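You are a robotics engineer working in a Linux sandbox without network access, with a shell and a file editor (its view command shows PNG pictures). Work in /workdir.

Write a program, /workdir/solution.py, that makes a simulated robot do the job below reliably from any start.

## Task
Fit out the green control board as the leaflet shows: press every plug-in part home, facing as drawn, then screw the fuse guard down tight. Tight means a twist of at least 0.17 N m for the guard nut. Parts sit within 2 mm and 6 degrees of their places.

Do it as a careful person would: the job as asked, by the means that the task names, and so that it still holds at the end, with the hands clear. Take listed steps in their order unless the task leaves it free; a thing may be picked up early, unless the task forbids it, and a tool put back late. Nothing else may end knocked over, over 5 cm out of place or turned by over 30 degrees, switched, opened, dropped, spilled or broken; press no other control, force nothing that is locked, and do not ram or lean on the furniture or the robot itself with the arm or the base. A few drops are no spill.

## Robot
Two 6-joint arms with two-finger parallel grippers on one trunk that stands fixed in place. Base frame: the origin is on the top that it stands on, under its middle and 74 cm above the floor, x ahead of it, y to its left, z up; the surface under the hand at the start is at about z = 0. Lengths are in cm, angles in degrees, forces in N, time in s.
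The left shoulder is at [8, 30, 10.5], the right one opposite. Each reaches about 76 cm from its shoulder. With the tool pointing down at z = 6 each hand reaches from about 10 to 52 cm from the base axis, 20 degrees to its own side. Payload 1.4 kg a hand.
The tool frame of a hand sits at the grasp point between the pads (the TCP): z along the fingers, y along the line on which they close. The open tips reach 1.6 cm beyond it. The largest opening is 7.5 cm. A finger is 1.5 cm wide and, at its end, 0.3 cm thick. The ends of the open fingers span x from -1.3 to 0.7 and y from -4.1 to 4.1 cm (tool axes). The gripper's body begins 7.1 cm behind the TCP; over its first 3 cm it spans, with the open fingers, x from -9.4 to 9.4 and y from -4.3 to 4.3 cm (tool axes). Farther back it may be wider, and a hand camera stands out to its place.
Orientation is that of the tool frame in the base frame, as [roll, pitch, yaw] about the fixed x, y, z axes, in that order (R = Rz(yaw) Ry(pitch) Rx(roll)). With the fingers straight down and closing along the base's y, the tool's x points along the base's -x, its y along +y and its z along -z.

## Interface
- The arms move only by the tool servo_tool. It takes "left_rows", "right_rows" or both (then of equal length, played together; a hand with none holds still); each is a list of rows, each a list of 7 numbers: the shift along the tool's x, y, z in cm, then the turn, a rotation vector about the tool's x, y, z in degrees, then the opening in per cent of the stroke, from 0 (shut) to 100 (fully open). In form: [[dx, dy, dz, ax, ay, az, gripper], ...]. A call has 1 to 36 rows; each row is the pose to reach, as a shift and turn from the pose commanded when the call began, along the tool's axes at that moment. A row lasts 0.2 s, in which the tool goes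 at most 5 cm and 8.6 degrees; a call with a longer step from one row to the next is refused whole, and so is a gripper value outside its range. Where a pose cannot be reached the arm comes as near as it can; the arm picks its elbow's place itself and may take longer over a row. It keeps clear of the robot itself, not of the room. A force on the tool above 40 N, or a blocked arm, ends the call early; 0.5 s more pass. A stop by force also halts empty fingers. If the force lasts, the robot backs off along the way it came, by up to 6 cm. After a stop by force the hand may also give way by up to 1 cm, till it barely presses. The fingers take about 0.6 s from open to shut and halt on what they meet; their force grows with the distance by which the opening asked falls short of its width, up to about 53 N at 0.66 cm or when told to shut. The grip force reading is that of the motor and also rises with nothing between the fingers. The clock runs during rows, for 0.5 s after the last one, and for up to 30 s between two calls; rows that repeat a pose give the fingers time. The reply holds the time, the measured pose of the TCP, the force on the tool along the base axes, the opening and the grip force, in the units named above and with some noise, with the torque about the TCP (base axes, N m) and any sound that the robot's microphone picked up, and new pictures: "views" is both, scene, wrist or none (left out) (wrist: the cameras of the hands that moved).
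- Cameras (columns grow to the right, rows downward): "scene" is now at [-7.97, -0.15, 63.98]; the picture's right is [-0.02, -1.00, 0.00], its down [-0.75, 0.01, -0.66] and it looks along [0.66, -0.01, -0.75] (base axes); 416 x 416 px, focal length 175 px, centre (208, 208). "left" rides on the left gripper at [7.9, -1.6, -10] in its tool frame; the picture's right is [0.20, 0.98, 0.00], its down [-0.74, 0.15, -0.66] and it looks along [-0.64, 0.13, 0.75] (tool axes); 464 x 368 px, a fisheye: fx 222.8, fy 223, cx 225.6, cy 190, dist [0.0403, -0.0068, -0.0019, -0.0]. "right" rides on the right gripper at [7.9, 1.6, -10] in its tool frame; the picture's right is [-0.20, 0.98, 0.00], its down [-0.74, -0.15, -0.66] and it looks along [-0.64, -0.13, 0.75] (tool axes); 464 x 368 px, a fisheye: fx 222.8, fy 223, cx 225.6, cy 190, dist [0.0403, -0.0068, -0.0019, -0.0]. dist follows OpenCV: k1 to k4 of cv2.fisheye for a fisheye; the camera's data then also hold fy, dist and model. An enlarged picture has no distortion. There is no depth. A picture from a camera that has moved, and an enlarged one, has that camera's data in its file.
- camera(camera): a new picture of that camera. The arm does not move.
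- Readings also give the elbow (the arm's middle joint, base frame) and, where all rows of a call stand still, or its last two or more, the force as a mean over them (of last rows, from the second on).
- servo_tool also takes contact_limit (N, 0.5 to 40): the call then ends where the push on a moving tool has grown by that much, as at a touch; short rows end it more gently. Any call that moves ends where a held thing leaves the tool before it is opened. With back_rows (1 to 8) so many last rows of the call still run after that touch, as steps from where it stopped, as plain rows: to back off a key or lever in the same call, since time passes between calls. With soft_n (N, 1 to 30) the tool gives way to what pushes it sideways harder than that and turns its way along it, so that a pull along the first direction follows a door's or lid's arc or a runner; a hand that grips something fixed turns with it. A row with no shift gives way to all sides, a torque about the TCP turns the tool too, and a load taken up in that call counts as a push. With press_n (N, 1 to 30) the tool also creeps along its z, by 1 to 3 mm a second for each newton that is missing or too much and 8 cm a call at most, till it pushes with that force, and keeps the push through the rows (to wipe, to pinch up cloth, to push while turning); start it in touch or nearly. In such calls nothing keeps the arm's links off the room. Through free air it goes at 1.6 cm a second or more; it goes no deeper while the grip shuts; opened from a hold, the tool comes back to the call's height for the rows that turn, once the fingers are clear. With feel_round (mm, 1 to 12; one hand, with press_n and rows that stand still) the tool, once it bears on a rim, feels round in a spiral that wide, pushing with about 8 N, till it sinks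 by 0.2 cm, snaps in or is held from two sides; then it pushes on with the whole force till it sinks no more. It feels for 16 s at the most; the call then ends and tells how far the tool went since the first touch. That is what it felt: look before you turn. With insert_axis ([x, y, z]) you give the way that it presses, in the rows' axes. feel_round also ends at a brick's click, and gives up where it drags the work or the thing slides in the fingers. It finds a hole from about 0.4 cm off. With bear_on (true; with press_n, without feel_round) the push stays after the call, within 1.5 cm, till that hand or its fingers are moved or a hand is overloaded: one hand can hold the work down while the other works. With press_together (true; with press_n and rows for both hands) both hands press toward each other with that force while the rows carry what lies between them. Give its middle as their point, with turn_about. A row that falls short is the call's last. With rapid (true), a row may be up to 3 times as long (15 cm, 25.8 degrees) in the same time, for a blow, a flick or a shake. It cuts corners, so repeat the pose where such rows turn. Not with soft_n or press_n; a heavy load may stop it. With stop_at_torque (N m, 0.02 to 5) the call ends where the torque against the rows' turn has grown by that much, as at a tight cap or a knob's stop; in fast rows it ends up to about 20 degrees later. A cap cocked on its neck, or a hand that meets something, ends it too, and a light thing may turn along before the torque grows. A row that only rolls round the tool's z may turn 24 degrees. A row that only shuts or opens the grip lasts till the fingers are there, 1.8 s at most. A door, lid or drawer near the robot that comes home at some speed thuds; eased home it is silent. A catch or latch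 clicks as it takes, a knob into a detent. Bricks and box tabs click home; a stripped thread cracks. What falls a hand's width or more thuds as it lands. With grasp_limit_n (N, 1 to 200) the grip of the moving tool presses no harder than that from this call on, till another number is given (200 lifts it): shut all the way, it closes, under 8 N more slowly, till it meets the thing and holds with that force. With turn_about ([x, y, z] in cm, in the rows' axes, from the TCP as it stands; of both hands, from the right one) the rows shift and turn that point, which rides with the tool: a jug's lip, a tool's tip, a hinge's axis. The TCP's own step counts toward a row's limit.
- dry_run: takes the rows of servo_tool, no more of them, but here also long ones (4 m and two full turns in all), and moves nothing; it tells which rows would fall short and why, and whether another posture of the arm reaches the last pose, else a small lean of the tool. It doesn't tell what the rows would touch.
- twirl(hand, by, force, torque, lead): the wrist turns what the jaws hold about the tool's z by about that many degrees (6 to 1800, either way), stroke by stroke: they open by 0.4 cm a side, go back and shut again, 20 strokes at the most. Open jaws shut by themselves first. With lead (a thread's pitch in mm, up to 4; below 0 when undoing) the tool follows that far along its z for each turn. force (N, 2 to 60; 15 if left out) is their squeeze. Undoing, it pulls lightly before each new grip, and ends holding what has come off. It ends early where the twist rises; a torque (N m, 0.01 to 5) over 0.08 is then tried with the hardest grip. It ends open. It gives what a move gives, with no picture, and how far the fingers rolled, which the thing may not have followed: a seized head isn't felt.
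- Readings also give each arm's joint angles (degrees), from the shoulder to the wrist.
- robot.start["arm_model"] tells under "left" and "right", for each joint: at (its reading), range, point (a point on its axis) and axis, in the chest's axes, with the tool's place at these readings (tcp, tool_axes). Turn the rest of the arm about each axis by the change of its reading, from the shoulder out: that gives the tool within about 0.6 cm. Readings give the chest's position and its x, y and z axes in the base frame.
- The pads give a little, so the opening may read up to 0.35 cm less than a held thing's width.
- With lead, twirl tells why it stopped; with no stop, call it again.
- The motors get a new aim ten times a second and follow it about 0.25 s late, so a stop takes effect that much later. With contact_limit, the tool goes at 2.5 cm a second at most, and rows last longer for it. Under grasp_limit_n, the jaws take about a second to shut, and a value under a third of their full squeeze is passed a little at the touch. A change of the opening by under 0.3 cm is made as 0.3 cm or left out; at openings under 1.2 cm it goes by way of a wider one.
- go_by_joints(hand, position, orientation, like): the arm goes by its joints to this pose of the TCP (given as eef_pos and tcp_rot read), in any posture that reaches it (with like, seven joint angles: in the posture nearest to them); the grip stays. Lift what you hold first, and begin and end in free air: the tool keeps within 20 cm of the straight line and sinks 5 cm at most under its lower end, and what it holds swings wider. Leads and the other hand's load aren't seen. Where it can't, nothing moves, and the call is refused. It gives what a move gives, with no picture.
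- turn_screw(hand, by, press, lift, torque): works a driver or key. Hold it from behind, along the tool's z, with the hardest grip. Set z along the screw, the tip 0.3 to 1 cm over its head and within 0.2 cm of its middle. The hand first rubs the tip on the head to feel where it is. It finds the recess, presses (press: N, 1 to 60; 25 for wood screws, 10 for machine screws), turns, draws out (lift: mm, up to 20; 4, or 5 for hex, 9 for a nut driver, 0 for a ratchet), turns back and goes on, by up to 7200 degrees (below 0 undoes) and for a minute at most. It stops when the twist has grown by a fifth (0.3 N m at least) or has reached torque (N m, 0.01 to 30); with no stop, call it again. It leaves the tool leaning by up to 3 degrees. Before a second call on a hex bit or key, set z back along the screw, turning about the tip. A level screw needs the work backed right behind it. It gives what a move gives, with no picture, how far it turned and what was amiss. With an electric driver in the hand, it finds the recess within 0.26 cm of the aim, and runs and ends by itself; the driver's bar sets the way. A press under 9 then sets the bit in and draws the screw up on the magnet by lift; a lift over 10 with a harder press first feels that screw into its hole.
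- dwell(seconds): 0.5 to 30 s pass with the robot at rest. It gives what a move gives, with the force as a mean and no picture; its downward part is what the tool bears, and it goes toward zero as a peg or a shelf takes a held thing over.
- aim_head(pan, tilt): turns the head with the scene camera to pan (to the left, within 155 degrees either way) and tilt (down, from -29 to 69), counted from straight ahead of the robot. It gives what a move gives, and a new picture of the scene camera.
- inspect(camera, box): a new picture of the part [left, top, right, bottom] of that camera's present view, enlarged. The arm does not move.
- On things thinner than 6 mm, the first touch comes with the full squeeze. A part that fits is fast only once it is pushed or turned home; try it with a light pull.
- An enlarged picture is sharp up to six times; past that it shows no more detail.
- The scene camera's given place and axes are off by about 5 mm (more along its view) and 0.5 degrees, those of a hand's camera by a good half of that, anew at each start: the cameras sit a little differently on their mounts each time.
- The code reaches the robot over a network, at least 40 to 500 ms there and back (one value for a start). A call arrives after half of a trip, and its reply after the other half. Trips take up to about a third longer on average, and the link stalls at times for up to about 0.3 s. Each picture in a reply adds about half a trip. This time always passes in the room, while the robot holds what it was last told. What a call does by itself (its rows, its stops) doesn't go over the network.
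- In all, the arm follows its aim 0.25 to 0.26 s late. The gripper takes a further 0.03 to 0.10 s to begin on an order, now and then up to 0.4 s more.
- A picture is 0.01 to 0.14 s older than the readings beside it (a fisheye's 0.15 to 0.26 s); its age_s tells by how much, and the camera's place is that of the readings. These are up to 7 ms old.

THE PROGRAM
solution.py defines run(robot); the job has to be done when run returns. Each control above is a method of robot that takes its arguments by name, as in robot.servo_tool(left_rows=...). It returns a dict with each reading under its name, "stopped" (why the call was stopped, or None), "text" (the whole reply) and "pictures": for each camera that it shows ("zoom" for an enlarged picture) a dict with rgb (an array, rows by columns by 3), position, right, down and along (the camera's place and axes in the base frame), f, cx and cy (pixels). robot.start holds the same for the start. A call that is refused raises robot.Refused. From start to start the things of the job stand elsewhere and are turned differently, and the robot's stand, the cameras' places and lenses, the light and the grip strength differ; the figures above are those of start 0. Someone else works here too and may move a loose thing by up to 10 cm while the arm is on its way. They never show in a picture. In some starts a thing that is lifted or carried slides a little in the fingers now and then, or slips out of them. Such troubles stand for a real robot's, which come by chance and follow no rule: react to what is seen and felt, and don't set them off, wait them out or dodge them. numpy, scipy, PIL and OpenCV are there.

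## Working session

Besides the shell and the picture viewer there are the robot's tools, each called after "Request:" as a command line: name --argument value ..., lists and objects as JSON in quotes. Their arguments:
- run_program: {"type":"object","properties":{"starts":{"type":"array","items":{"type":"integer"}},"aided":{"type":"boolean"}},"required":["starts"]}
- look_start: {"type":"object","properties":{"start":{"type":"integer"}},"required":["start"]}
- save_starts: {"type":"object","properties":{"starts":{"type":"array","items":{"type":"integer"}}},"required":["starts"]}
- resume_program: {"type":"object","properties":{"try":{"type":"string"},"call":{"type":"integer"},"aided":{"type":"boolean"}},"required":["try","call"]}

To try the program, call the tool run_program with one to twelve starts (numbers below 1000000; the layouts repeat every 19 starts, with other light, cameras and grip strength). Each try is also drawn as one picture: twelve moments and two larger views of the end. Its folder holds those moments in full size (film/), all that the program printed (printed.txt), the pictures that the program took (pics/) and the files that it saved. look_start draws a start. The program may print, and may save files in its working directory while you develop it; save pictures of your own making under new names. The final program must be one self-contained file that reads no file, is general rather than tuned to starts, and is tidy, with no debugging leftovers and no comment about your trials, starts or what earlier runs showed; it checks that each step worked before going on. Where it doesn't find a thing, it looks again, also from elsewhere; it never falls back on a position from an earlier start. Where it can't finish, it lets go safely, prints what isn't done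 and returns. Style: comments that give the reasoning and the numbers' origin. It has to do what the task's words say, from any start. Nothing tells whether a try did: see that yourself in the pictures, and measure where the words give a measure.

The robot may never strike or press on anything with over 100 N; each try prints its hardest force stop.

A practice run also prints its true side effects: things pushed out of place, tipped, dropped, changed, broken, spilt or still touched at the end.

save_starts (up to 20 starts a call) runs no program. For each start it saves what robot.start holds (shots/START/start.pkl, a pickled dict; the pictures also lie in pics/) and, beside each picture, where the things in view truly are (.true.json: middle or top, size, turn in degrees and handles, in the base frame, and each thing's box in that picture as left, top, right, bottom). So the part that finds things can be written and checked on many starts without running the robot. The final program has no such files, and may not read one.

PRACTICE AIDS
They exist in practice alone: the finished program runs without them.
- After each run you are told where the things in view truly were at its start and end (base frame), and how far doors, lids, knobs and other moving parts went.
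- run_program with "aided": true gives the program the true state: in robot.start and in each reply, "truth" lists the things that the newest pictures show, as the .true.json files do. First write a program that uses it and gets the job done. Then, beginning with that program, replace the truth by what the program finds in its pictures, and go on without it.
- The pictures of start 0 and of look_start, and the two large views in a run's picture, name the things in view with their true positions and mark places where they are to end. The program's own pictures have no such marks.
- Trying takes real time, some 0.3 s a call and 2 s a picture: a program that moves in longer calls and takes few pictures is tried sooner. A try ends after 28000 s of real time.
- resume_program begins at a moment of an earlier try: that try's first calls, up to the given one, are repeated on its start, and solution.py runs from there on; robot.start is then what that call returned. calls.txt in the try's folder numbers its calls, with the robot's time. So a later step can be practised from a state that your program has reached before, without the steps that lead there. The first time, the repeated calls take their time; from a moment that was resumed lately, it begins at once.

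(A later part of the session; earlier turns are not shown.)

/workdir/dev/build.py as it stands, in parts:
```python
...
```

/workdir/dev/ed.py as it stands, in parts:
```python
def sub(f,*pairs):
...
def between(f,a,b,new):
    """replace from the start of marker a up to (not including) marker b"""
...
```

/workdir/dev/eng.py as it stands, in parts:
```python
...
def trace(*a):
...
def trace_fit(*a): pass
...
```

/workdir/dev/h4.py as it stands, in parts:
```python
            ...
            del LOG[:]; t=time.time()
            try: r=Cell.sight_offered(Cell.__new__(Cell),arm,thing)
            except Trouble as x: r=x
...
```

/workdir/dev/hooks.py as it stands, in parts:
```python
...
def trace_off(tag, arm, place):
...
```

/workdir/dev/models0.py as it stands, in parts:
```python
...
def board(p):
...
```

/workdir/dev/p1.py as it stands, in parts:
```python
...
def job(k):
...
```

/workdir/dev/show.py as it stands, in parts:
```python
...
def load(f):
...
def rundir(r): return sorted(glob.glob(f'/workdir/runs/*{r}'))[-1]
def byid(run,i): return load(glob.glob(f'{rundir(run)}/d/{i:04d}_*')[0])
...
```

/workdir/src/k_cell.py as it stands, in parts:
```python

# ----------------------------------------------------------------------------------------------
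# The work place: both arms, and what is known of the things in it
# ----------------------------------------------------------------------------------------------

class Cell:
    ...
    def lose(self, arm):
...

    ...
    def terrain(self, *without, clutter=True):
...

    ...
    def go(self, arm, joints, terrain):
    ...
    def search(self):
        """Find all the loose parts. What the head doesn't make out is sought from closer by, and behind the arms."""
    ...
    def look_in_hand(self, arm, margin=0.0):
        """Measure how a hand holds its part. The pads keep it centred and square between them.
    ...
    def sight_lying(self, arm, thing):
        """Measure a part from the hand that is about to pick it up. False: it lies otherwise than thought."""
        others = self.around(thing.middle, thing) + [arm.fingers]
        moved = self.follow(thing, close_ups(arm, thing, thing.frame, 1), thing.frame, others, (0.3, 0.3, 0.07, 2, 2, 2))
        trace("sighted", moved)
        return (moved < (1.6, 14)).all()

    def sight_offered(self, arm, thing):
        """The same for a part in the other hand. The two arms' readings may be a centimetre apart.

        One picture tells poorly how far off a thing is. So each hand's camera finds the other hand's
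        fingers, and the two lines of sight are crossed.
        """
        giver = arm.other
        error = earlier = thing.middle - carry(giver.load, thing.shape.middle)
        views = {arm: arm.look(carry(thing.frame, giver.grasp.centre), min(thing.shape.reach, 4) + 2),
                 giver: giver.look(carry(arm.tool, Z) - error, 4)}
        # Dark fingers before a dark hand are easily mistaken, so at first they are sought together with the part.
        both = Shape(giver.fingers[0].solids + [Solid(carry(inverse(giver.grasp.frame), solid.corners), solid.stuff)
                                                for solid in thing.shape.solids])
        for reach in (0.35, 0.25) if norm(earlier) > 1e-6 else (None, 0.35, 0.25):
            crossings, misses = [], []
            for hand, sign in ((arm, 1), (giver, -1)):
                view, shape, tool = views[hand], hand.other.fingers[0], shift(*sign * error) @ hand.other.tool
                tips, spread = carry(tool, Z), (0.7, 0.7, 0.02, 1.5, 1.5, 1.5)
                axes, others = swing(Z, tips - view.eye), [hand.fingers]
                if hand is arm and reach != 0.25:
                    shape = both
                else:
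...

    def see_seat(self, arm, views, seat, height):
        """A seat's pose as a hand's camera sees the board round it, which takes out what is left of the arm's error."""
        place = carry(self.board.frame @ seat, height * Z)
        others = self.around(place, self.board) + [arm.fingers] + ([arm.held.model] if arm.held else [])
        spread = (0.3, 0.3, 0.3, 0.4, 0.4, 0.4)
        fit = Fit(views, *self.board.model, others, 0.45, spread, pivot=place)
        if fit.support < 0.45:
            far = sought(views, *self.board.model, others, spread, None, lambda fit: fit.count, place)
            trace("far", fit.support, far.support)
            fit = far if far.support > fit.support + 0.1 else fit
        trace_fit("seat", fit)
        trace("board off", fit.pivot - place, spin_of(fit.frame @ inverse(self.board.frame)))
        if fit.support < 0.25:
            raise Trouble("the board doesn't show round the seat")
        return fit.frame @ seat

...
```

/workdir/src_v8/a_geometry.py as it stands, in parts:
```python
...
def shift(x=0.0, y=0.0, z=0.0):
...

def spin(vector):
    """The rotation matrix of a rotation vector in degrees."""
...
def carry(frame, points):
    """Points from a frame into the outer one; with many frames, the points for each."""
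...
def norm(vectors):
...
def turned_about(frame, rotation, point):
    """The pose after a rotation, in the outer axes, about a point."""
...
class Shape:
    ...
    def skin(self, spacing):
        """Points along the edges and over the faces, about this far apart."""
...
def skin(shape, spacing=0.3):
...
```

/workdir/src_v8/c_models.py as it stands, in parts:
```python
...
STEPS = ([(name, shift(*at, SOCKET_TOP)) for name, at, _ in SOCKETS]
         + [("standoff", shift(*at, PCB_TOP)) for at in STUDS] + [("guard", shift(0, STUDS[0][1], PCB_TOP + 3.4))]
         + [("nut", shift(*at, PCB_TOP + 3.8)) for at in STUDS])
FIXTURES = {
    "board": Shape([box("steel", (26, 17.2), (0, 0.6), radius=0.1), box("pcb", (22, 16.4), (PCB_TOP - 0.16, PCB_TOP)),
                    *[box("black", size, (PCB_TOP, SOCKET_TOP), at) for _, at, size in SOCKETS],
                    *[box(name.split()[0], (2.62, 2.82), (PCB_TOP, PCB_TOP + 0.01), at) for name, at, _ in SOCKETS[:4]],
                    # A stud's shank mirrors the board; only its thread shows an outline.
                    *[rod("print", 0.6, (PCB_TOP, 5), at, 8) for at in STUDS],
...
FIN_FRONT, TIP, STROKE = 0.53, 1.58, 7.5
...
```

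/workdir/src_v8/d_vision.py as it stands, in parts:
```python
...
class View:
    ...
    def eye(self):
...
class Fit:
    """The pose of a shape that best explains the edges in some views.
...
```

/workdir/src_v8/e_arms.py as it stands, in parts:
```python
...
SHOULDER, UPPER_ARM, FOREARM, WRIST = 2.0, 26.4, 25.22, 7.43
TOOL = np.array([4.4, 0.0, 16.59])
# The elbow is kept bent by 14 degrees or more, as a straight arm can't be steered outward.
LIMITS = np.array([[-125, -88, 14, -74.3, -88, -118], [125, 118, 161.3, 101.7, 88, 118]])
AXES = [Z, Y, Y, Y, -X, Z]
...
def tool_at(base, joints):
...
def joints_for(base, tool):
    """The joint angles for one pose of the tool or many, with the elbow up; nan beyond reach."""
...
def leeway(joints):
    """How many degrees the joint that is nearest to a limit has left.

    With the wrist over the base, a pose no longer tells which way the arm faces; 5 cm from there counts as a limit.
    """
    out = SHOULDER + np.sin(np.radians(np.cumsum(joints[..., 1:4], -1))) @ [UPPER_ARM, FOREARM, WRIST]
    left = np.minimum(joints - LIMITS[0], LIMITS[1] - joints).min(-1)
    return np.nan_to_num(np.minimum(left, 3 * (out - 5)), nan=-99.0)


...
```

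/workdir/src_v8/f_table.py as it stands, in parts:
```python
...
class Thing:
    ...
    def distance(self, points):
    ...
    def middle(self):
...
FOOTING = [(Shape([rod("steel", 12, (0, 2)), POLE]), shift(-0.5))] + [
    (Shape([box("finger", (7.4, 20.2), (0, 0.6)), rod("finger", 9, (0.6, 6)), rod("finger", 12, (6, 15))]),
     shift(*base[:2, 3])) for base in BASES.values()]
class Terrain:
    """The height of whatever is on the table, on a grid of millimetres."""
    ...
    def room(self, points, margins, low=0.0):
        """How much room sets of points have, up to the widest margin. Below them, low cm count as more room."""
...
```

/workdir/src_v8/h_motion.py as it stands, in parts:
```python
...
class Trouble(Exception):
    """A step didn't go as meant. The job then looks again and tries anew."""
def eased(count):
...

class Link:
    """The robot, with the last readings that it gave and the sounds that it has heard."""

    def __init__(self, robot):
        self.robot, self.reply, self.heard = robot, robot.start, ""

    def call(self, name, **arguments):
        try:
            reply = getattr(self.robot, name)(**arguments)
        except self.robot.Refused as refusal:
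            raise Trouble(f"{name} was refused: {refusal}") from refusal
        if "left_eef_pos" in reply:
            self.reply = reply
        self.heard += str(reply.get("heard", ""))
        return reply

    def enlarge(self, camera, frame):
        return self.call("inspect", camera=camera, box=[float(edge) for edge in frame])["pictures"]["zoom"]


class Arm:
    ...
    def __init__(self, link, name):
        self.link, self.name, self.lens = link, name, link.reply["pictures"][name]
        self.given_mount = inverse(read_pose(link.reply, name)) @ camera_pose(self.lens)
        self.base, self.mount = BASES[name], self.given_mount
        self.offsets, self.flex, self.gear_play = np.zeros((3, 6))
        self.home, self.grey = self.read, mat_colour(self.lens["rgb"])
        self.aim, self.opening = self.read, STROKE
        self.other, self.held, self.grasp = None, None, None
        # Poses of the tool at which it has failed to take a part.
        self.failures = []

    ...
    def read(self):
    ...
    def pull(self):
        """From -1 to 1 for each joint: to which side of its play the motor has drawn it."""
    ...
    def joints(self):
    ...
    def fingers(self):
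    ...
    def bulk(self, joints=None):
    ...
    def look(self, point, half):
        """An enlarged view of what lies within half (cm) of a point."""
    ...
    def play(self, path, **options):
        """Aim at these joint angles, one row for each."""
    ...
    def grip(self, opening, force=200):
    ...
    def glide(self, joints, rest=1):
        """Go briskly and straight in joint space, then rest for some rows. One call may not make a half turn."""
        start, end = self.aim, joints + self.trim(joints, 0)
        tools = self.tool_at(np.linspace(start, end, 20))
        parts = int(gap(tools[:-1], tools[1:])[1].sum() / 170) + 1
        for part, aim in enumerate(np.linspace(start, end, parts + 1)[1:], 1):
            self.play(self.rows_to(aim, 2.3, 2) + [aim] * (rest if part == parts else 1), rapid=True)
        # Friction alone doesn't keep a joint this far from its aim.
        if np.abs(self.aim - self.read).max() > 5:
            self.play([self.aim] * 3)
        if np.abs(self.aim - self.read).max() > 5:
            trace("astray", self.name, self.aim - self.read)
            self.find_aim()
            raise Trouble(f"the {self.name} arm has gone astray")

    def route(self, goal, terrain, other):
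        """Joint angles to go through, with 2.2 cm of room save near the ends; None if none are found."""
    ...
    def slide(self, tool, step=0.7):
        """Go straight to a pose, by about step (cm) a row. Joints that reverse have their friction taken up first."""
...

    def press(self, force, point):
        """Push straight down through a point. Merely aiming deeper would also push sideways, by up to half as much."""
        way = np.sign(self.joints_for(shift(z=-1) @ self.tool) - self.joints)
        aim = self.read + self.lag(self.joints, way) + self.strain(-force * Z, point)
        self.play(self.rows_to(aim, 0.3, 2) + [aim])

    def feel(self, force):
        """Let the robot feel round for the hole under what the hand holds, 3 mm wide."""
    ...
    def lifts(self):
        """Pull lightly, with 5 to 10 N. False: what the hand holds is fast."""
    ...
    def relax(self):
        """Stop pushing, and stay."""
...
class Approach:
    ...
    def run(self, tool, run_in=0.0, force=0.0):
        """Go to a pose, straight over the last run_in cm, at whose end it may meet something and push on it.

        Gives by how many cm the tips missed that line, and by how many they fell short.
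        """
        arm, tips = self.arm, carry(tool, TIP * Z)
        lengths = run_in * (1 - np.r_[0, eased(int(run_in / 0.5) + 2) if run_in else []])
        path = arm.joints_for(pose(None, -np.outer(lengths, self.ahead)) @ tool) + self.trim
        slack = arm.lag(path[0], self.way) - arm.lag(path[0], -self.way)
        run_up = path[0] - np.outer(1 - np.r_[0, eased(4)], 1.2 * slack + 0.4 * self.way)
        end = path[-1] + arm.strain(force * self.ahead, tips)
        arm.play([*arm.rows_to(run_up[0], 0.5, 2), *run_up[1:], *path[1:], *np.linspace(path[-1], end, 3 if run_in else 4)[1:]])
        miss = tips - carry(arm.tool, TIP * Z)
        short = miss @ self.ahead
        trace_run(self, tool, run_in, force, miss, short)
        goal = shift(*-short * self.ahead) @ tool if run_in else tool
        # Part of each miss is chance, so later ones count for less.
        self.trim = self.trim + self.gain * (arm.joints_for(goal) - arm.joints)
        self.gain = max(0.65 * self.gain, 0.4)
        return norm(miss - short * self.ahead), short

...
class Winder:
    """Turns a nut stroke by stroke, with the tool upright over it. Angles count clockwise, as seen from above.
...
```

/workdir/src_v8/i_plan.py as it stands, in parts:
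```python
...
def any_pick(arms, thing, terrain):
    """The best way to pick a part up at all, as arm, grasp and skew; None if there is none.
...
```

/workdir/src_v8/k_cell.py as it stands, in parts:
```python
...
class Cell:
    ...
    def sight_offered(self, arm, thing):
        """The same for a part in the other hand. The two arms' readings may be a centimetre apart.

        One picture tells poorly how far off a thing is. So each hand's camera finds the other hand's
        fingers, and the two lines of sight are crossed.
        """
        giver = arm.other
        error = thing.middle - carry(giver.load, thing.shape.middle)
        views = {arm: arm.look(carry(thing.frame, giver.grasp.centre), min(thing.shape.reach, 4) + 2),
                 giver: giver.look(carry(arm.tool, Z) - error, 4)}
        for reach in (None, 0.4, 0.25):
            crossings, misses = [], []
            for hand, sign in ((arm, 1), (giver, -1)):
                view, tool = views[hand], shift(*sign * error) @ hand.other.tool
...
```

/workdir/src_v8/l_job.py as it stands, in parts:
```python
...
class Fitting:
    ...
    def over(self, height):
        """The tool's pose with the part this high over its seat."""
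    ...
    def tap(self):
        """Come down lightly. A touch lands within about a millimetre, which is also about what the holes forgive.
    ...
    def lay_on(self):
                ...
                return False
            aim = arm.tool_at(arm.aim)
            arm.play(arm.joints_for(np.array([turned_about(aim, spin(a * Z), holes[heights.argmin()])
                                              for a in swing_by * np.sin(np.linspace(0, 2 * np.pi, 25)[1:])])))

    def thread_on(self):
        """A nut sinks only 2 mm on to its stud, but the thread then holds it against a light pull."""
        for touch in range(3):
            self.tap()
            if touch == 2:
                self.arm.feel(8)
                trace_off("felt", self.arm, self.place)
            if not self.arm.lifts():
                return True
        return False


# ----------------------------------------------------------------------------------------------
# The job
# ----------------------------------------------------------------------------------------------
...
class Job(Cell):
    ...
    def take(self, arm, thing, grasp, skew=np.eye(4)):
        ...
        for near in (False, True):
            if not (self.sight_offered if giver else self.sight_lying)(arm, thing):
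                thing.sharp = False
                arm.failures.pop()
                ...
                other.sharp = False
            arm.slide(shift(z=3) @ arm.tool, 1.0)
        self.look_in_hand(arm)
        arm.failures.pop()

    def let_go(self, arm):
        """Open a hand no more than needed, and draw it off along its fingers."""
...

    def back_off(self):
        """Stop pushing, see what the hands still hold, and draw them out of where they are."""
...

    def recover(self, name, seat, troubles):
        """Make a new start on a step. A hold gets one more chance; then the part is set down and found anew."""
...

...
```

```bash
cd /workdir/dev; cat > /tmp/e.py <<'E'
from ed import *
sub('k_cell.py',
("def sight_offered(self, arm, thing):","def sight_offered(self, arm, thing, again):"),
("error = earlier = thing.middle","error = thing.middle"),
("(0.35, 0.25) if norm(earlier) > 1e-6 else (None, 0.35, 0.25):","(0.35, 0.25) if again else (None, 0.35, 0.25):"),
("(0.3, 0.3, 0.07, 2, 2, 2)","(0.3, 0.3, 0.22, 2, 2, 2)"),
("    def see_seat(",'''    def comes_along(self, arm, rack, rise):
        """Whether the rack has risen with a part that a hand has lifted from it by rise."""
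        place, others = carry(arm.load, arm.held.shape.middle) - rise * Z, [arm.fingers, (arm.held.shape, arm.load)]
        views = [arm.look(place, 6)]
        fit = max((Fit(views, rack.shape, shift(z=z) @ rack.frame, others, 0.6, (0.4, 0.4, 0.4, 3, 3, 1), pivot=place + z * Z)
                   for z in (0, rise)), key=lambda fit: fit.support)
        trace_fit("lifted rack", fit)
        trace("rack rose", fit.pivot - place, rise)
        return fit.support > 0.35 and fit.pivot[2] - place[2] > 0.55 * rise

    def see_seat('''))
sub('e_arms.py',
("[[-125, -88, 14, -74.3, -88, -118], [125, 118, 161.3, 101.7, 88, 118]]","[[-125, -88, 14, -74.3, -81, -118], [125, 118, 161.3, 101.7, 81, 118]]"),
("# The elbow is kept bent by 14 degrees or more, as a straight arm can't be steered outward.\n",
 "# The elbow and the wrist's swerve stay short of where the arm can't be steered: straight, and at a right angle.\n"),
("""    With the wrist over the base, a pose no longer tells which way the arm faces; 5 cm from there counts as a limit.
""","""    With the wrist over the base, a pose no longer tells which way the arm faces; 5 cm from there counts as a limit.
    The last degrees of the elbow add little reach, so each 2 mm of reach that are left count as one.
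"""),
("""    return np.nan_to_num(np.minimum(left, 3 * (out - 5)), nan=-99.0)
""","""    reach = (UPPER_ARM + FOREARM) * (np.cos(np.radians(LIMITS[0, 2] / 2)) - np.cos(np.radians(joints[..., 2] / 2)))
    return np.nan_to_num(np.min([left, 3 * (out - 5), reach / 0.2], 0), nan=-99.0)
"""))
sub('h_motion.py',
("""        self.aim, self.opening = self.read, STROKE
""","""        self.aim, self.opening = self.read, STROKE
        # Where its last glide ended, which is in free air.
        self.haven = self.read
"""),
("""            raise Trouble(f"the {self.name} arm has gone astray")
""","""            raise Trouble(f"the {self.name} arm has gone astray")
        self.haven = joints
"""),
("""    def press(self, force, point):""","""    def swivel(self, point, spins):
        \"\"\"Turn the aim about a point by each of some rotation vectors, as far as the joints allow.\"\"\"
        tool = self.tool_at(self.aim)
        path = self.joints_for(np.array([turned_about(tool, spin(by), point) for by in spins]))
        for i in np.flatnonzero(leeway(path) < 0):
            path[i] = path[i - 1] if i else self.aim
        self.play(path, rapid=True)

    def press(self, force, point):"""),
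("""        lengths = run_in * (1 -""","""        if arm.leeway(arm.joints_for(tool)) < -0.5:
            raise Trouble(f"the {arm.name} arm can't reach that far")
        lengths = run_in * (1 -"""),
("""class Link:""","""def wave(count):
    return np.sin(2 * np.pi * np.arange(1, count + 1) / count)


class Link:"""))
sub('l_job.py',
("""            aim = arm.tool_at(arm.aim)
            arm.play(arm.joints_for(np.array([turned_about(aim, spin(a * Z), holes[heights.argmin()])
                                              for a in swing_by * np.sin(np.linspace(0, 2 * np.pi, 25)[1:])])))
""","""            arm.swivel(holes[heights.argmin()], np.outer(swing_by * wave(24), Z))
"""),
("""            if not (self.sight_offered if giver else self.sight_lying)(arm, thing):
""","""            if not (self.sight_offered(arm, thing, near) if giver else self.sight_lying(arm, thing)):
"""),
("""            arm.slide(shift(z=3) @ arm.tool, 1.0)
        self.look_in_hand(arm)
        arm.failures.pop()
""","""            self.lift_out(arm)
        self.look_in_hand(arm)
        arm.failures.pop()

    def lift_out(self, arm):
        \"\"\"Lift a part by 3 cm. If it is jammed between the rack's blocks, rock it till the rack lets go.\"\"\"
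        rack, tool = next(thing for thing in self.things if thing.name == "rack"), arm.tool
        if rack.distance(carry(arm.load, skin(arm.held.shape))) < 0.4:
            arm.slide(shift(z=1.4) @ tool)
            for angle in (7, 11, 15, None):
                if not self.comes_along(arm, rack, arm.tool[2, 3] - tool[2, 3]):
                    break
                if not angle:
                    arm.slide(tool)
                    self.let_go(arm)
                    raise Trouble("the rack doesn't let go")
                arm.swivel(carry(arm.load, arm.held.shape.middle), np.kron(np.eye(3), angle * wave(12)[:, None]))
        arm.slide(shift(z=3) @ tool, 1.0)
"""))
between('l_job.py',"    def thread_on(","\n\n# ------",'''    def thread_on(self):
        """A nut sinks only 2 mm on to its stud. A small turn starts the thread, which holds against a light pull."""
        arm = self.arm
        for touch in range(3):
            self.tap()
            if touch == 2:
                arm.feel(8)
                arm.press(5, arm.load[:3, 3])
            arm.swivel(arm.load[:3, 3], np.outer([*eased(8), 1], -20 * Z))
            trace_off("turned", arm, self.place)
            if not arm.lifts():
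                return True
        return False
''')
between('l_job.py',"    def back_off(","    def recover(",'''    def draw_out(self, arm, terrain):
        """Stop pushing, and draw a hand out of where it is: straight up with a part, else along its fingers."""
        if arm.held:
            rise = min(1.5 - terrain.over(arm.bulk().points, 0.5).min(), 7)
            if rise > 0:
                arm.relax()
                if not arm.lifts():
                    self.let_go(arm)
                elif rise > 1.3:
                    arm.slide(shift(z=rise - 1.3) @ arm.tool)
        elif arm.opening < arm.width - 0.4 or arm.bulk().room(terrain, arm.other.bulk()) < 1.2:
            arm.relax()
            arm.grip(max(arm.opening, arm.width + 0.9 * (arm.opening < arm.width - 0.4)))
            arm.slide(arm.tool @ shift(z=-3.5))

    def back_off(self):
        """See what the hands still hold, and get them into free air, if need be by the way that they came."""
        for arm in sorted(self.arms, key=lambda arm: bool(arm.held)):
            if arm.held and arm.width < arm.grasp.width - 0.55:
                self.lose(arm)
            try:
                self.draw_out(arm, self.terrain())
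            except Trouble:
                arm.glide(arm.haven)

''')
E
PYTHONPATH=.:$PYTHONPATH python /tmp/e.py; cat > r1.py <<'E'
from eng import *
from show import byid,rundir
import re
for run in sys.argv[1:]:
    L=open(rundir(run)+'/log.txt').read().splitlines()
    for i,l in enumerate(L):
        if ' shut ' in l and not any('offered' in x for x in L[i-8:i]):
            m=next((re.search(r'#(\d+) follow (.*) sup',x) for x in L[i:i+6] if 'follow' in x),None)
            if not m: continue
            d=byid(run,int(m.group(1))); rack=[f for s,f in d['others'] if s is FIXTURES['rack']]; sh=d['shape']
            if not rack or Thing('rack',rack[0]).distance(carry(shift(z=-3)@d['frame'],skin(sh)))>.6: continue
            place=carry(d['frame'],sh.middle)-3*Z; O=[d['others'][-2],d['others'][-1],(sh,d['frame'])]
            print(run,m.group(2),*['%.2f %s'%(f.support,f.pivot-place) for f in (Fit(d['views'],FIXTURES['rack'],shift(z=z)@rack[0],O,.6,(.4,.4,.4,3,3,1),pivot=place+z*Z) for z in (0,3))])
E
python r1.py 026_start103 026_start109 026_start111; cat > w1.py <<'E'
from p1 import *
for k in range(19):
    J=job(k); print(k,[[int(Winder(a,(J.board.frame@s)[:3,3],.6,Terrain(FOOTING+[J.board.model])).span) for a in J.arms] for n,s in STEPS[-2:]],end='  ')
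E
python w1.py; ./par.sh p3.py
```

```text
026_start103 green fuse 0.75 [-0.239 -0.306 -0.023] 0.45 [ 0.178 -0.074  3.372]
026_start103 blue fuse 0.86 [-0.097  0.041  0.547] 0.87 [0.    0.36  2.952]
026_start103 driver 0.64 [-0.322  0.203  0.016] 0.64 [-0.689  0.083  2.897]
026_start103 arming plug 0.79 [-0.002  0.014 -0.105] 0.07 [0.324 0.434 2.282]
026_start103 radio 0.73 [-0.063 -0.052 -0.06 ] 0.12 [-0.294 -0.254  2.61 ]
026_start109 orange fuse 0.51 [-0.004 -0.314 -0.083] 0.21 [-0.299  0.074  2.619]
026_start109 processor 0.71 [0.225 0.077 0.172] 0.55 [-0.391  0.088  2.298]
026_start111 green fuse 0.25 [ 0.377 -0.168  0.352] 0.18 [-0.11  -0.465  2.985]
0 [[232, 24], [0, 236]]  1 [[236, 236], [0, 240]]  2 [[8, 236], [0, 244]]  3 [[236, 0], [48, 236]]  4 [[236, 0], [36, 236]]  5 [[84, 80], [0, 236]]  6 [[8, 236], [0, 244]]  7 [[240, 0], [236, 236]]  8 [[236, 232], [0, 240]]  9 [[236, 0], [0, 236]]  10 [[240, 0], [236, 0]]  11 [[236, 0], [0, 236]]  12 [[0, 236], [0, 240]]  13 [[236, 16], [0, 236]]  14 [[12, 236], [0, 236]]  15 [[28, 236], [0, 240]]  16 [[0, 236], [0, 240]]  17 [[236, 0], [0, 232]]  18 [[236, 8], [0, 236]]  0 <radi pick[0 0.2 0s]down[ 14. -10.]> yell:2(6) gree:2(6) oran:1(5) blue:2(7) driv:2(7) driv:3(11) driv:2(6) rela:3(10) rela:1(4) armi:2(9) radi:2(5) proc:1(2) stan:1(2) stan:2(8) guar:1(1) nut:2(7) nut:1(1)
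1 yell:2(6) gree:2(5) oran:none blue:2(7) driv:2(5) driv:2(6) driv:2(5) rela:2(5) rela:2(5) armi:2(6) radi:2(6) proc:pick[26 5.4 1s]3(10) stan:1(2) stan:1(1) guar:1(1) nut:1(2) nut:1(3)
2 <blue pick[0 0.4 0s]down[ 13. -11.]> yell:2(6) gree:2(8) <nut pick[0 0.6 0s]down[14. -1.]> oran:1(8) blue:2(6) driv:2(5) driv:2(7) driv:2(5) rela:1(3) rela:1(2) armi:pick[8 4.7 0s]3(10) radi:2(6) proc:1(6) stan:1(1) stan:1(1) guar:1(1) nut:1(1) nut:3(12)
3 yell:2(11) gree:2(8) oran:1(1) blue:1(4) <rela pick[0 0.5 0s]down[ 18. -13.]> driv:2(8) driv:pick[8 2.4 0s]2(6) driv:2(9) rela:2(8) rela:1(1) armi:2(7) radi:2(9) proc:1(4) stan:1(1) stan:1(2) guar:1(1) nut:1(4) nut:2(7)
4 yell:2(7) gree:2(7) oran:2(6) blue:2(11) driv:3(15) driv:2(7) driv:2(8) <radi pick[0 0.1 0s]down[17.  1.]> rela:1(1) rela:1(4) armi:2(6) radi:1(2) proc:1(3) stan:1(2) stan:1(2) guar:1(2) nut:1(3) nut:2(10)
5 yell:2(9) gree:1(3) <driv pick[0 0.1 0s]down[16.  5.]> oran:2(5) blue:2(5) driv:2(6) driv:2(5) driv:2(5) rela:1(2) rela:1(4) armi:2(6) <proc pick[0 0.2 0s]down[16. -8.]> radi:2(6) proc:3(10) stan:1(2) stan:1(1) guar:1(1) nut:2(8) nut:1(1)
6 yell:1(4) gree:2(6) oran:2(10) blue:2(6) driv:2(6) driv:2(6) driv:2(6) rela:1(1) rela:pick[0 0.4 0s]down[14. 10.]1(1) armi:1(2) radi:2(6) proc:1(3) stan:1(1) <nut pick[0 0.7 0s]down[14. 10.]> stan:1(1) guar:1(1) nut:1(1) nut:none
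7 yell:1(1) gree:2(8) oran:2(6) blue:2(5) driv:NOPICK driv:2(6) driv:2(9) rela:1(3) rela:pick[8 1.9 0s]3(9) armi:2(7) radi:2(8) proc:1(1) stan:1(7) stan:1(2) guar:1(1) nut:1(2) nut:1(2)
8 yell:2(8) gree:2(7) oran:2(7) blue:2(9) driv:2(7) driv:2(6) driv:pick[20 2.4 0s]2(6) rela:1(3) rela:1(1) armi:3(11) radi:2(6) proc:1(1) stan:1(2) stan:1(1) guar:1(1) nut:1(2) nut:1(1)
9 yell:2(7) gree:2(11) oran:2(6) blue:2(8) driv:2(6) driv:2(7) driv:2(6) rela:2(6) rela:1(2) armi:1(4) radi:2(6) proc:3(12) stan:1(3) stan:1(2) guar:1(1) nut:1(2) nut:pick[20 3.8 1s]2(7)
10 yell:pick[8 2.1 0s]3(9) gree:pick[8 2.1 0s]3(9) oran:2(12) blue:none driv:2(8) driv:3(12) driv:2(8) rela:1(2) rela:2(6) armi:2(6) radi:2(8) proc:1(4) stan:1(3) stan:1(4) guar:1(6) nut:2(7) nut:1(2)
11 yell:2(9) gree:2(7) oran:1(2) blue:3(12) <rela pick[0 0.5 0s]down[18.  2.]> driv:2(6) driv:2(7) driv:none rela:1(1) rela:2(5) armi:2(5) radi:2(7) proc:3(10) stan:1(3) stan:1(2) guar:1(1) nut:2(6) nut:2(8)
12 yell:2(6) gree:pick[8 1.4 0s]down[18.  1.]2(5) oran:pick[22 3.5 0s]down[19.  8.]2(5) blue:2(8) driv:2(7) driv:1(5) driv:2(7) rela:1(1) rela:1(4) armi:2(10) radi:2(6) proc:2(8) stan:1(2) stan:1(1) guar:1(1) nut:1(1) nut:none
13 yell:3(10) gree:2(6) oran:2(7) blue:2(10) driv:pick[8 2.0 0s]2(6) driv:2(8) driv:2(5) rela:2(6) rela:1(3) armi:2(5) radi:2(5) proc:1(2) stan:1(3) stan:1(2) guar:1(1) nut:1(3) nut:3(12)
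14 yell:2(6) gree:2(7) oran:2(7) blue:2(13) driv:2(6) driv:2(6) driv:2(6) rela:1(1) rela:1(3) armi:2(6) radi:2(6) proc:2(12) stan:1(2) stan:1(1) guar:1(1) nut:2(7) nut:1(1)
15 yell:2(11) gree:2(8) <radi pick[0 1.0 0s]down[ 17. -14.]> oran:2(6) <armi pick[8 3.5 0s]down[33.  3.]> blue:1(8) driv:2(6) driv:2(6) driv:2(6) rela:1(1) rela:pick[20 2.2 1s]3(16) armi:2(5) radi:2(8) proc:1(2) stan:1(2) stan:1(2) guar:1(1) nut:2(7) nut:1(2)
16 yell:2(10) gree:2(6) oran:2(9) blue:3(14) driv:2(6) driv:2(9) driv:2(5) rela:1(1) rela:1(1) armi:2(6) radi:2(10) proc:3(13) stan:1(2) stan:1(1) guar:1(1) nut:1(1) nut:1(1)
17 <blue pick[0 3.8 0s]down[ 17. -10.]> yell:2(7) gree:2(7) oran:2(9) blue:2(6) driv:2(7) driv:pick[8 1.7 0s]3(9) driv:2(7) rela:1(4) rela:2(5) armi:2(14) radi:2(7) proc:1(1) stan:1(2) stan:1(2) guar:1(1) nut:2(7) nut:1(2)
18 yell:2(6) <blue pick[0 2.1 0s]down[ 13. -11.]> gree:2(6) oran:pick[8 3.2 0s]down[19. 19.]2(6) blue:2(7) driv:2(5) driv:2(5) driv:2(6) rela:1(1) rela:1(3) armi:2(6) radi:2(6) proc:1(1) stan:1(3) stan:1(2) guar:1(1) nut:2(6) nut:1(2)
```

```bash
cd /workdir/dev; cat > /tmp/e.py <<'E'
from ed import *
between('k_cell.py',"    def comes_along(","    def see_seat(",'''    def comes_along(self, arm, rack, rise):
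        """Whether the rack has risen with a part that a hand has lifted from it by rise; None if that doesn't show."""
        place, others = carry(arm.load, arm.held.shape.middle) - rise * Z, [arm.fingers, (arm.held.shape, arm.load)]
        views, spread = [arm.look(place, 6)], (0.4, 0.4, 0.4, 4, 4, 1)
        fit = max((Fit(views, rack.shape, shift(z=z) @ rack.frame, others, 0.6, spread, pivot=place + z * Z)
                   for z in (0, rise)), key=lambda fit: fit.support)
        trace_fit("lifted rack", fit)
        trace("rack rose", fit.pivot - place, rise)
        return bool(fit.pivot[2] - place[2] > 0.5 * rise) if fit.support > 0.4 else None

''')
sub('l_job.py',("""                if not self.comes_along(arm, rack, arm.tool[2, 3] - tool[2, 3]):
                    break
                if not angle:
                    arm.slide(tool)
                    self.let_go(arm)
                    raise Trouble("the rack doesn't let go")
                arm.swivel(carry(arm.load, arm.held.shape.middle), np.kron(np.eye(3), angle * wave(12)[:, None]))
""","""                jammed = self.comes_along(arm, rack, arm.tool[2, 3] - tool[2, 3])
                if jammed is False or jammed is None and angle != 7:
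                    break
                if not angle:
                    arm.slide(tool)
                    self.let_go(arm)
                    raise Trouble("the rack doesn't let go")
                arm.swivel(carry(arm.load, arm.held.shape.middle), np.kron(np.eye(3), angle * wave(12)[:, None]))
"""))
E
PYTHONPATH=.:$PYTHONPATH python /tmp/e.py; cat p1.py | head -20; cat > p4.py <<'E'
from p1 import *
import eng
for k,n in((7,'driver'),(10,'yellow fuse'),(10,'green fuse')):
  J=job(k)
  for t in J.things:
    if t.name==n:
        f=[any_pick(J.arms,t,J.terrain(t)) for _ in range(2)]
        print(k,t.middle.round(1),t.frame[:3,2].round(2),[x and (x[0].name,round(float(x[1].cost),1)) for x in f],[(o.name,round(t.distance(carry(o.frame,skin(o.shape))),1)) for o in J.things if o is not t and t.distance(carry(o.frame,skin(o.shape)))<3])
E
python p4.py
```

```text
# offline planner check on surveyed layouts
from eng import *
class FL:
    def __init__(s,k): s.reply=pickle.load(open(f'/workdir/shots/{k}/start.pkl','rb')); s.start=s.reply
def job(k):
    J=Job(FL(k)); sv=pickle.load(open(f'/workdir/tmp/sv{k}.pkl','rb'))
    J.things=[Thing(n,f) for n,f in sv if n!='keep']; J.board=J.things[0]
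    g=Terrain([]); g.heights=sv[-1][1]; J.ground=Terrain(FOOTING,g)
    for t in J.things:
        if t.loose: J.rest(t)
    return J
def check(k):
    J=job(k); out=[]
    for name,seat in STEPS:
        L=[t for t in J.things if t.name==name and t.loose]
        if not L: out.append(name[:4]+':none'); continue
        thing=sorted(L,key=lambda t:J.board.distance(t.middle))[0]
        seats=seat@thing.shape.alike; seats=seats[::2] if len(seats)>2 else seats
        holds=grasps(name); terrain=J.terrain(thing)
        starts={a:pick_costs(a,thing,holds,terrain) for a in J.arms}
7 [36.6 10.3  1. ] [-0.95 -0.28 -0.16] [('left', 0.1), ('left', 0.1)] [('board', np.float32(0.6)), ('arming plug', np.float32(1.1))]
7 [44.5 21.4  1.4] [-0.07 -0.03 -1.  ] [('left', 2.4), ('left', 2.0)] [('rack', np.float32(1.1))]
7 [25.3 19.8  1.4] [-0.05 -0.02 -1.  ] [None, None] [('board', np.float32(-0.1)), ('rack', np.float32(1.6)), ('green fuse', np.float32(2.7)), ('blue fuse', np.float32(1.5)), ('relay', np.float32(-0.5))]
10 [60.6 44.   0.8] [-0.74 -0.53  0.41] [('left', 2.1), ('left', 2.1)] []
10 [56.2 55.3  0.9] [-0.81 -0.44  0.39] [('left', 2.1), ('left', 2.1)] []
```

```bash
cd /workdir/dev; sed -i 's/r=Cell.sight_offered(Cell.__new__(Cell),arm,thing)/r=Cell.sight_offered(Cell.__new__(Cell),arm,thing,e is not None)/' h4.py; python build.py 4200; python lint.py | head -3
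```

```text
2943 lines
unused: []
unused methods/attrs: []
unknown attrs: ['environ', 'equations', 'write', 'flush', 'makedirs', 'start', 'Refused', 'time', 'sleep', 'dump_traceback', '_exit', 'process_time', 'catch_warnings', 'simplefilter', 'Thread', 'format_exc', 'format_exception']
```

Request:
run_program --starts '[130,127,124,125]'

```text
start 130: the program ran to its end; ended at 1142 s after 541 calls; force stops 0; side effects: none; picture: runs/027_start130/film.png
truly, at the start (base frame, cm): white standoff middle [25.4, -62.1, 1.7], turned -111.0 degrees; white standoff middle [45.8, -33.4, 1.7], turned -151.0 degrees; fuse guard middle [36.6, -50.4, 2.3], turned -90.0 degrees; yellow fuse middle [45.5, -24.0, 0.5], turned -156.0 degrees; green fuse middle [33.1, -0.4, 1.7], turned 89.0 degrees; orange fuse middle [54.4, 15.5, 0.5], turned -145.0 degrees; blue fuse middle [5.5, -7.1, 0.5], turned -29.0 degrees; driver module middle [45.1, -20.9, 1.4], turned 101.0 degrees; driver module middle [30.8, -6.8, 2.1], turned 134.0 degrees; driver module middle [20.2, 13.1, 1.4], turned 37.0 degrees; cube relay middle [21.8, -2.9, 1.7], turned 28.0 degrees; cube relay middle [43.7, -16.4, 1.7], turned -89.0 degrees; processor module middle [53.5, 6.3, 1.1], turned 47.0 degrees; radio module middle [18.4, -19.3, 1.1], turned 123.0 degrees; arming plug middle [21.6, -9.1, 0.7], turned 133.0 degrees; guard nut middle [46.6, -38.0, 0.8], turned 128.0 degrees
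truly, at the end (base frame, cm): white standoff middle [25.4, -62.1, 1.7], turned -111.0 degrees; white standoff middle [45.8, -33.4, 1.7], turned -151.0 degrees; fuse guard middle [36.6, -50.4, 2.3], turned -90.0 degrees; yellow fuse middle [36.7, -18.1, 3.1], turned 90.0 degrees; green fuse middle [36.7, -21.8, 3.1], turned -90.0 degrees; orange fuse middle [36.7, -25.3, 3.0], turned -90.0 degrees; blue fuse middle [5.1, -4.2, 0.5], turned 7.0 degrees; driver module middle [45.1, -20.9, 1.4], turned 101.0 degrees; driver module middle [34.5, -1.6, 2.1], turned 82.0 degrees; driver module middle [20.2, 13.1, 1.4], turned 37.0 degrees; cube relay middle [21.8, -2.9, 1.7], turned 28.0 degrees; cube relay middle [43.7, -16.4, 1.7], turned -89.0 degrees; processor module middle [16.1, 2.8, 1.1], turned -136.0 degrees; radio module middle [18.4, -19.3, 1.1], turned 123.0 degrees; arming plug middle [21.6, -9.1, 0.7], turned 133.0 degrees; guard nut middle [46.6, -38.0, 0.8], turned 128.0 degrees
Trouble with the yellow fuse: the fingers don't get round the yellow fuse
Trouble with the green fuse: there is no green fuse where one seemed to be
Trouble with the orange fuse: the orange fuse isn't where it should be
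Trouble with the orange fuse: there is no orange fuse where one seemed to be
Trouble with the blue fuse: the right arm stopped: right hand out of reach, approached as far as the arm can
Trouble with the blue fuse: the fingers missed the blue fuse
Trouble with the blue fuse: the fingers missed the blue fuse
Trouble with the blue fuse: there is no room to pick up the blue fuse
Trouble with the blue fuse: there is no blue fuse where one seemed to be
Trouble with the blue fuse: there is no room to pick up the blue fuse
Trouble with the blue fuse: there is no room to pick up the blue fuse
Trouble with the blue fuse: there is no room to pick up the blue fuse
Trouble with the blue fuse: there is no room to pick up the blue fuse
Not done: blue fuse, driver, driver, driver, relay, relay, arming plug, radio, processor, standoff, standoff, guard, nut, nut

start 127: the program ran to its end; ended at 2193 s after 1071 calls; force stops 0; side effects: none; picture: runs/027_start127/film.png
truly, at the start (base frame, cm): white standoff middle [25.3, -29.0, 1.7], turned 170.0 degrees; fuse guard middle [37.0, -31.4, 2.3], turned -98.0 degrees; yellow fuse middle [57.0, 29.3, 0.5], turned 27.0 degrees; green fuse middle [33.5, 8.2, 1.3], turned 90.0 degrees; orange fuse middle [19.8, 11.7, 0.5], turned -57.0 degrees; blue fuse middle [36.2, 25.8, 1.6], turned 161.0 degrees; driver module middle [17.9, 23.7, 1.4], turned 106.0 degrees; driver module middle [20.4, 24.6, 1.4], turned -171.0 degrees; driver module middle [33.1, 37.3, 1.4], turned 154.0 degrees; cube relay middle [24.8, 10.6, 1.6], turned -89.0 degrees; cube relay middle [49.6, 32.6, 1.7], turned -86.0 degrees; processor module middle [46.8, 10.2, 1.1], turned -100.0 degrees; radio module middle [20.1, 2.1,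 1.1], turned 22.0 degrees; arming plug middle [22.3, 17.2, 0.7], turned 114.0 degrees; guard nut middle [42.6, -14.2, 0.8], turned -17.0 degrees; guard nut middle [46.9, -20.1, 0.8], turned 135.0 degrees
truly, at the end (base frame, cm): white standoff middle [36.7, -12.4, 3.1], turned -10.0 degrees; fuse guard middle [36.6, -3.6, 5.0], turned -90.0 degrees; yellow fuse middle [36.7, 1.9, 3.1], turned -90.0 degrees; green fuse middle [36.7, -1.7, 3.1], turned 90.0 degrees; blue fuse middle [36.7, -8.9, 3.1], turned -90.0 degrees; driver module middle [31.5, -3.2, 3.0], turned -90.0 degrees; cube relay middle [31.5, -7.5, 3.3], turned -90.0 degrees; cube relay middle [31.5, -12.4, 3.3], turned -90.0 degrees; processor module middle [26.3, 3.1, 2.8], turned -90.0 degrees; radio module middle [26.3, -4.4, 3.5], turned -90.0 degrees; arming plug middle [26.3, -11.1, 3.4], turned -91.0 degrees; guard nut middle [36.7, -12.3, 5.9], turned 88.0 degrees
Trouble with the relay: the left arm stopped: stopped in row 4 (left hand): the arm was blocked; the commanded pose is now the measured one
Trouble with the radio: the left arm stopped: stopped in row 6 (left hand): the held thing left the tool; the commanded pose is now the measured one
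Trouble with the processor: the processor doesn't go in
Trouble with the standoff: the standoff hasn't stayed in its seat
Trouble with the nut: the right arm stopped: stopped in row 3 (right hand): the held thing left the tool; the commanded pose is now the measured one
All parts are fitted, and the nuts are tight.

start 124: the program ran to its end; ended at 919 s after 497 calls; force stops 0; side effects: none; picture: runs/027_start124/film.png
truly, at the start (base frame, cm): white standoff middle [24.0, -18.9, 1.7], turned 150.0 degrees; white standoff middle [34.8, -9.7, 2.8], turned -119.0 degrees; fuse guard middle [38.8, -12.8, 2.3], turned -104.0 degrees; green fuse middle [55.9, 55.5, 0.5], turned 10.0 degrees; orange fuse middle [35.4, 59.8, 0.5], turned 87.0 degrees; blue fuse middle [10.0, 46.0, 0.5], turned 63.0 degrees; driver module middle [18.4, 32.9, 1.4], turned -169.0 degrees; driver module middle [37.0, 28.2, 2.1], turned 74.0 degrees; driver module middle [28.7, 15.9, 2.4], turned 101.0 degrees; cube relay middle [40.0, 55.3, 1.4], turned 146.0 degrees; cube relay middle [48.8, 46.5, 1.7], turned 115.0 degrees; processor module middle [50.8, 23.6, 1.1], turned -93.0 degrees; radio module middle [25.5, 42.1, 2.2], turned 39.0 degrees; guard nut middle [49.4, 11.6, 0.8], turned 172.0 degrees; guard nut middle [26.5, 0.4, 0.8], turned 38.0 degrees; hex spacer middle [31.5, -46.7, 12.0], turned -90.0 degrees
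truly, at the end (base frame, cm): fuse guard middle [38.8, -12.8, 2.3], turned -104.0 degrees; yellow fuse middle [60.3, 44.1, 0.5], turned 42.0 degrees; green fuse middle [55.9, 55.5, 0.5], turned 10.0 degrees; orange fuse middle [35.4, 59.8, 0.5], turned 87.0 degrees; blue fuse middle [10.0, 46.0, 0.5], turned 63.0 degrees; driver module middle [18.4, 32.9, 1.4], turned -169.0 degrees; driver module middle [37.0, 28.2, 2.1], turned 74.0 degrees; driver module middle [28.7, 15.9, 2.4], turned 101.0 degrees; cube relay middle [40.0, 55.3, 1.4], turned 146.0 degrees; cube relay middle [48.8, 46.5, 1.7], turned 115.0 degrees; processor module middle [50.8, 23.6, 1.1], turned -93.0 degrees; radio module middle [25.5, 42.1, 2.2], turned 39.0 degrees; arming plug middle [50.3, 40.6, 0.7], turned 117.0 degrees; guard nut middle [49.4, 11.6, 0.8], turned 172.0 degrees; shaft nut middle [31.5, -46.7, 17.2], turned -90.0 degrees
Trouble with the yellow fuse: there is no room to pick up the yellow fuse
Trouble with the yellow fuse: there is no room to pick up the yellow fuse
Trouble with the yellow fuse: there is no room to pick up the yellow fuse
Trouble with the yellow fuse: there is no room to pick up the yellow fuse
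Trouble with the yellow fuse: there is no room to pick up the yellow fuse
Trouble with the yellow fuse: there is no room to pick up the yellow fuse
Trouble with the yellow fuse: there is no room to pick up the yellow fuse
Trouble with the yellow fuse: there is no room to pick up the yellow fuse
Trouble with the yellow fuse: there is no room to pick up the yellow fuse
Not done: yellow fuse, green fuse, orange fuse, blue fuse, driver, driver, driver, relay, relay, arming plug, radio, processor, standoff, standoff, guard, nut, nut

start 125: the program ran to its end; ended at 2270 s after 1055 calls; force stops 0; side effects: none; picture: runs/027_start125/film.png
truly, at the start (base frame, cm): white standoff middle [43.8, -15.0, 1.7], turned -64.0 degrees; white standoff middle [42.0, -8.9, 1.7], turned -94.0 degrees; fuse guard middle [39.4, -30.5, 2.3], turned -92.0 degrees; yellow fuse middle [39.4, 3.6, 1.9], turned 20.0 degrees; green fuse middle [45.8, -3.7, 0.5], turned -120.0 degrees; orange fuse middle [42.5, -13.0, 0.5], turned -170.0 degrees; blue fuse middle [50.3, 12.8, 0.5], turned 10.0 degrees; driver module middle [21.9, 7.4, 1.4], turned 177.0 degrees; driver module middle [47.6, 3.0, 1.4], turned -16.0 degrees; driver module middle [29.1, 14.2, 2.1], turned -167.0 degrees; cube relay middle [32.7, 34.8, 1.4], turned -149.0 degrees; cube relay middle [32.3, 8.4, 2.3], turned -164.0 degrees; processor module middle [17.5, 10.0, 1.1], turned 119.0 degrees; radio module middle [44.8, 10.9, 1.1], turned -166.0 degrees; arming plug middle [42.7, 36.2, 0.7], turned -105.0 degrees; guard nut middle [19.5, -6.9, 0.8], turned -58.0 degrees
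truly, at the end (base frame, cm): white standoff middle [36.7, -12.4, 3.1], turned -79.0 degrees; fuse guard middle [36.7, -3.5, 5.0], turned 90.0 degrees; yellow fuse middle [36.7, 1.9, 3.1], turned -90.0 degrees; green fuse middle [36.7, -1.8, 3.1], turned -90.0 degrees; blue fuse middle [36.7, -9.0, 3.0], turned -90.0 degrees; driver module middle [31.5, -3.2, 3.0], turned -91.0 degrees; driver module middle [31.5, 5.3, 3.0], turned -91.0 degrees; cube relay middle [31.5, -12.3, 3.3], turned -90.0 degrees; cube relay middle [31.5, -7.5, 3.3], turned -90.0 degrees; processor module middle [26.3, 3.1, 2.7], turned -90.0 degrees; radio module middle [26.3, -4.4, 3.5], turned -90.0 degrees; arming plug middle [26.3, -11.1, 3.4], turned -90.0 degrees; guard nut middle [36.7, -12.4, 5.9], turned -53.0 degrees; guard nut middle [36.7, 5.2, 5.9], turned 43.0 degrees
Trouble with the driver: the fingers don't get round the driver
Trouble with the relay: there is no relay where one seemed to be
Trouble with the relay: the relay doesn't go in
Trouble with the arming plug: the fingers don't get round the arming plug
All parts are fitted, and the nuts are tight.
```

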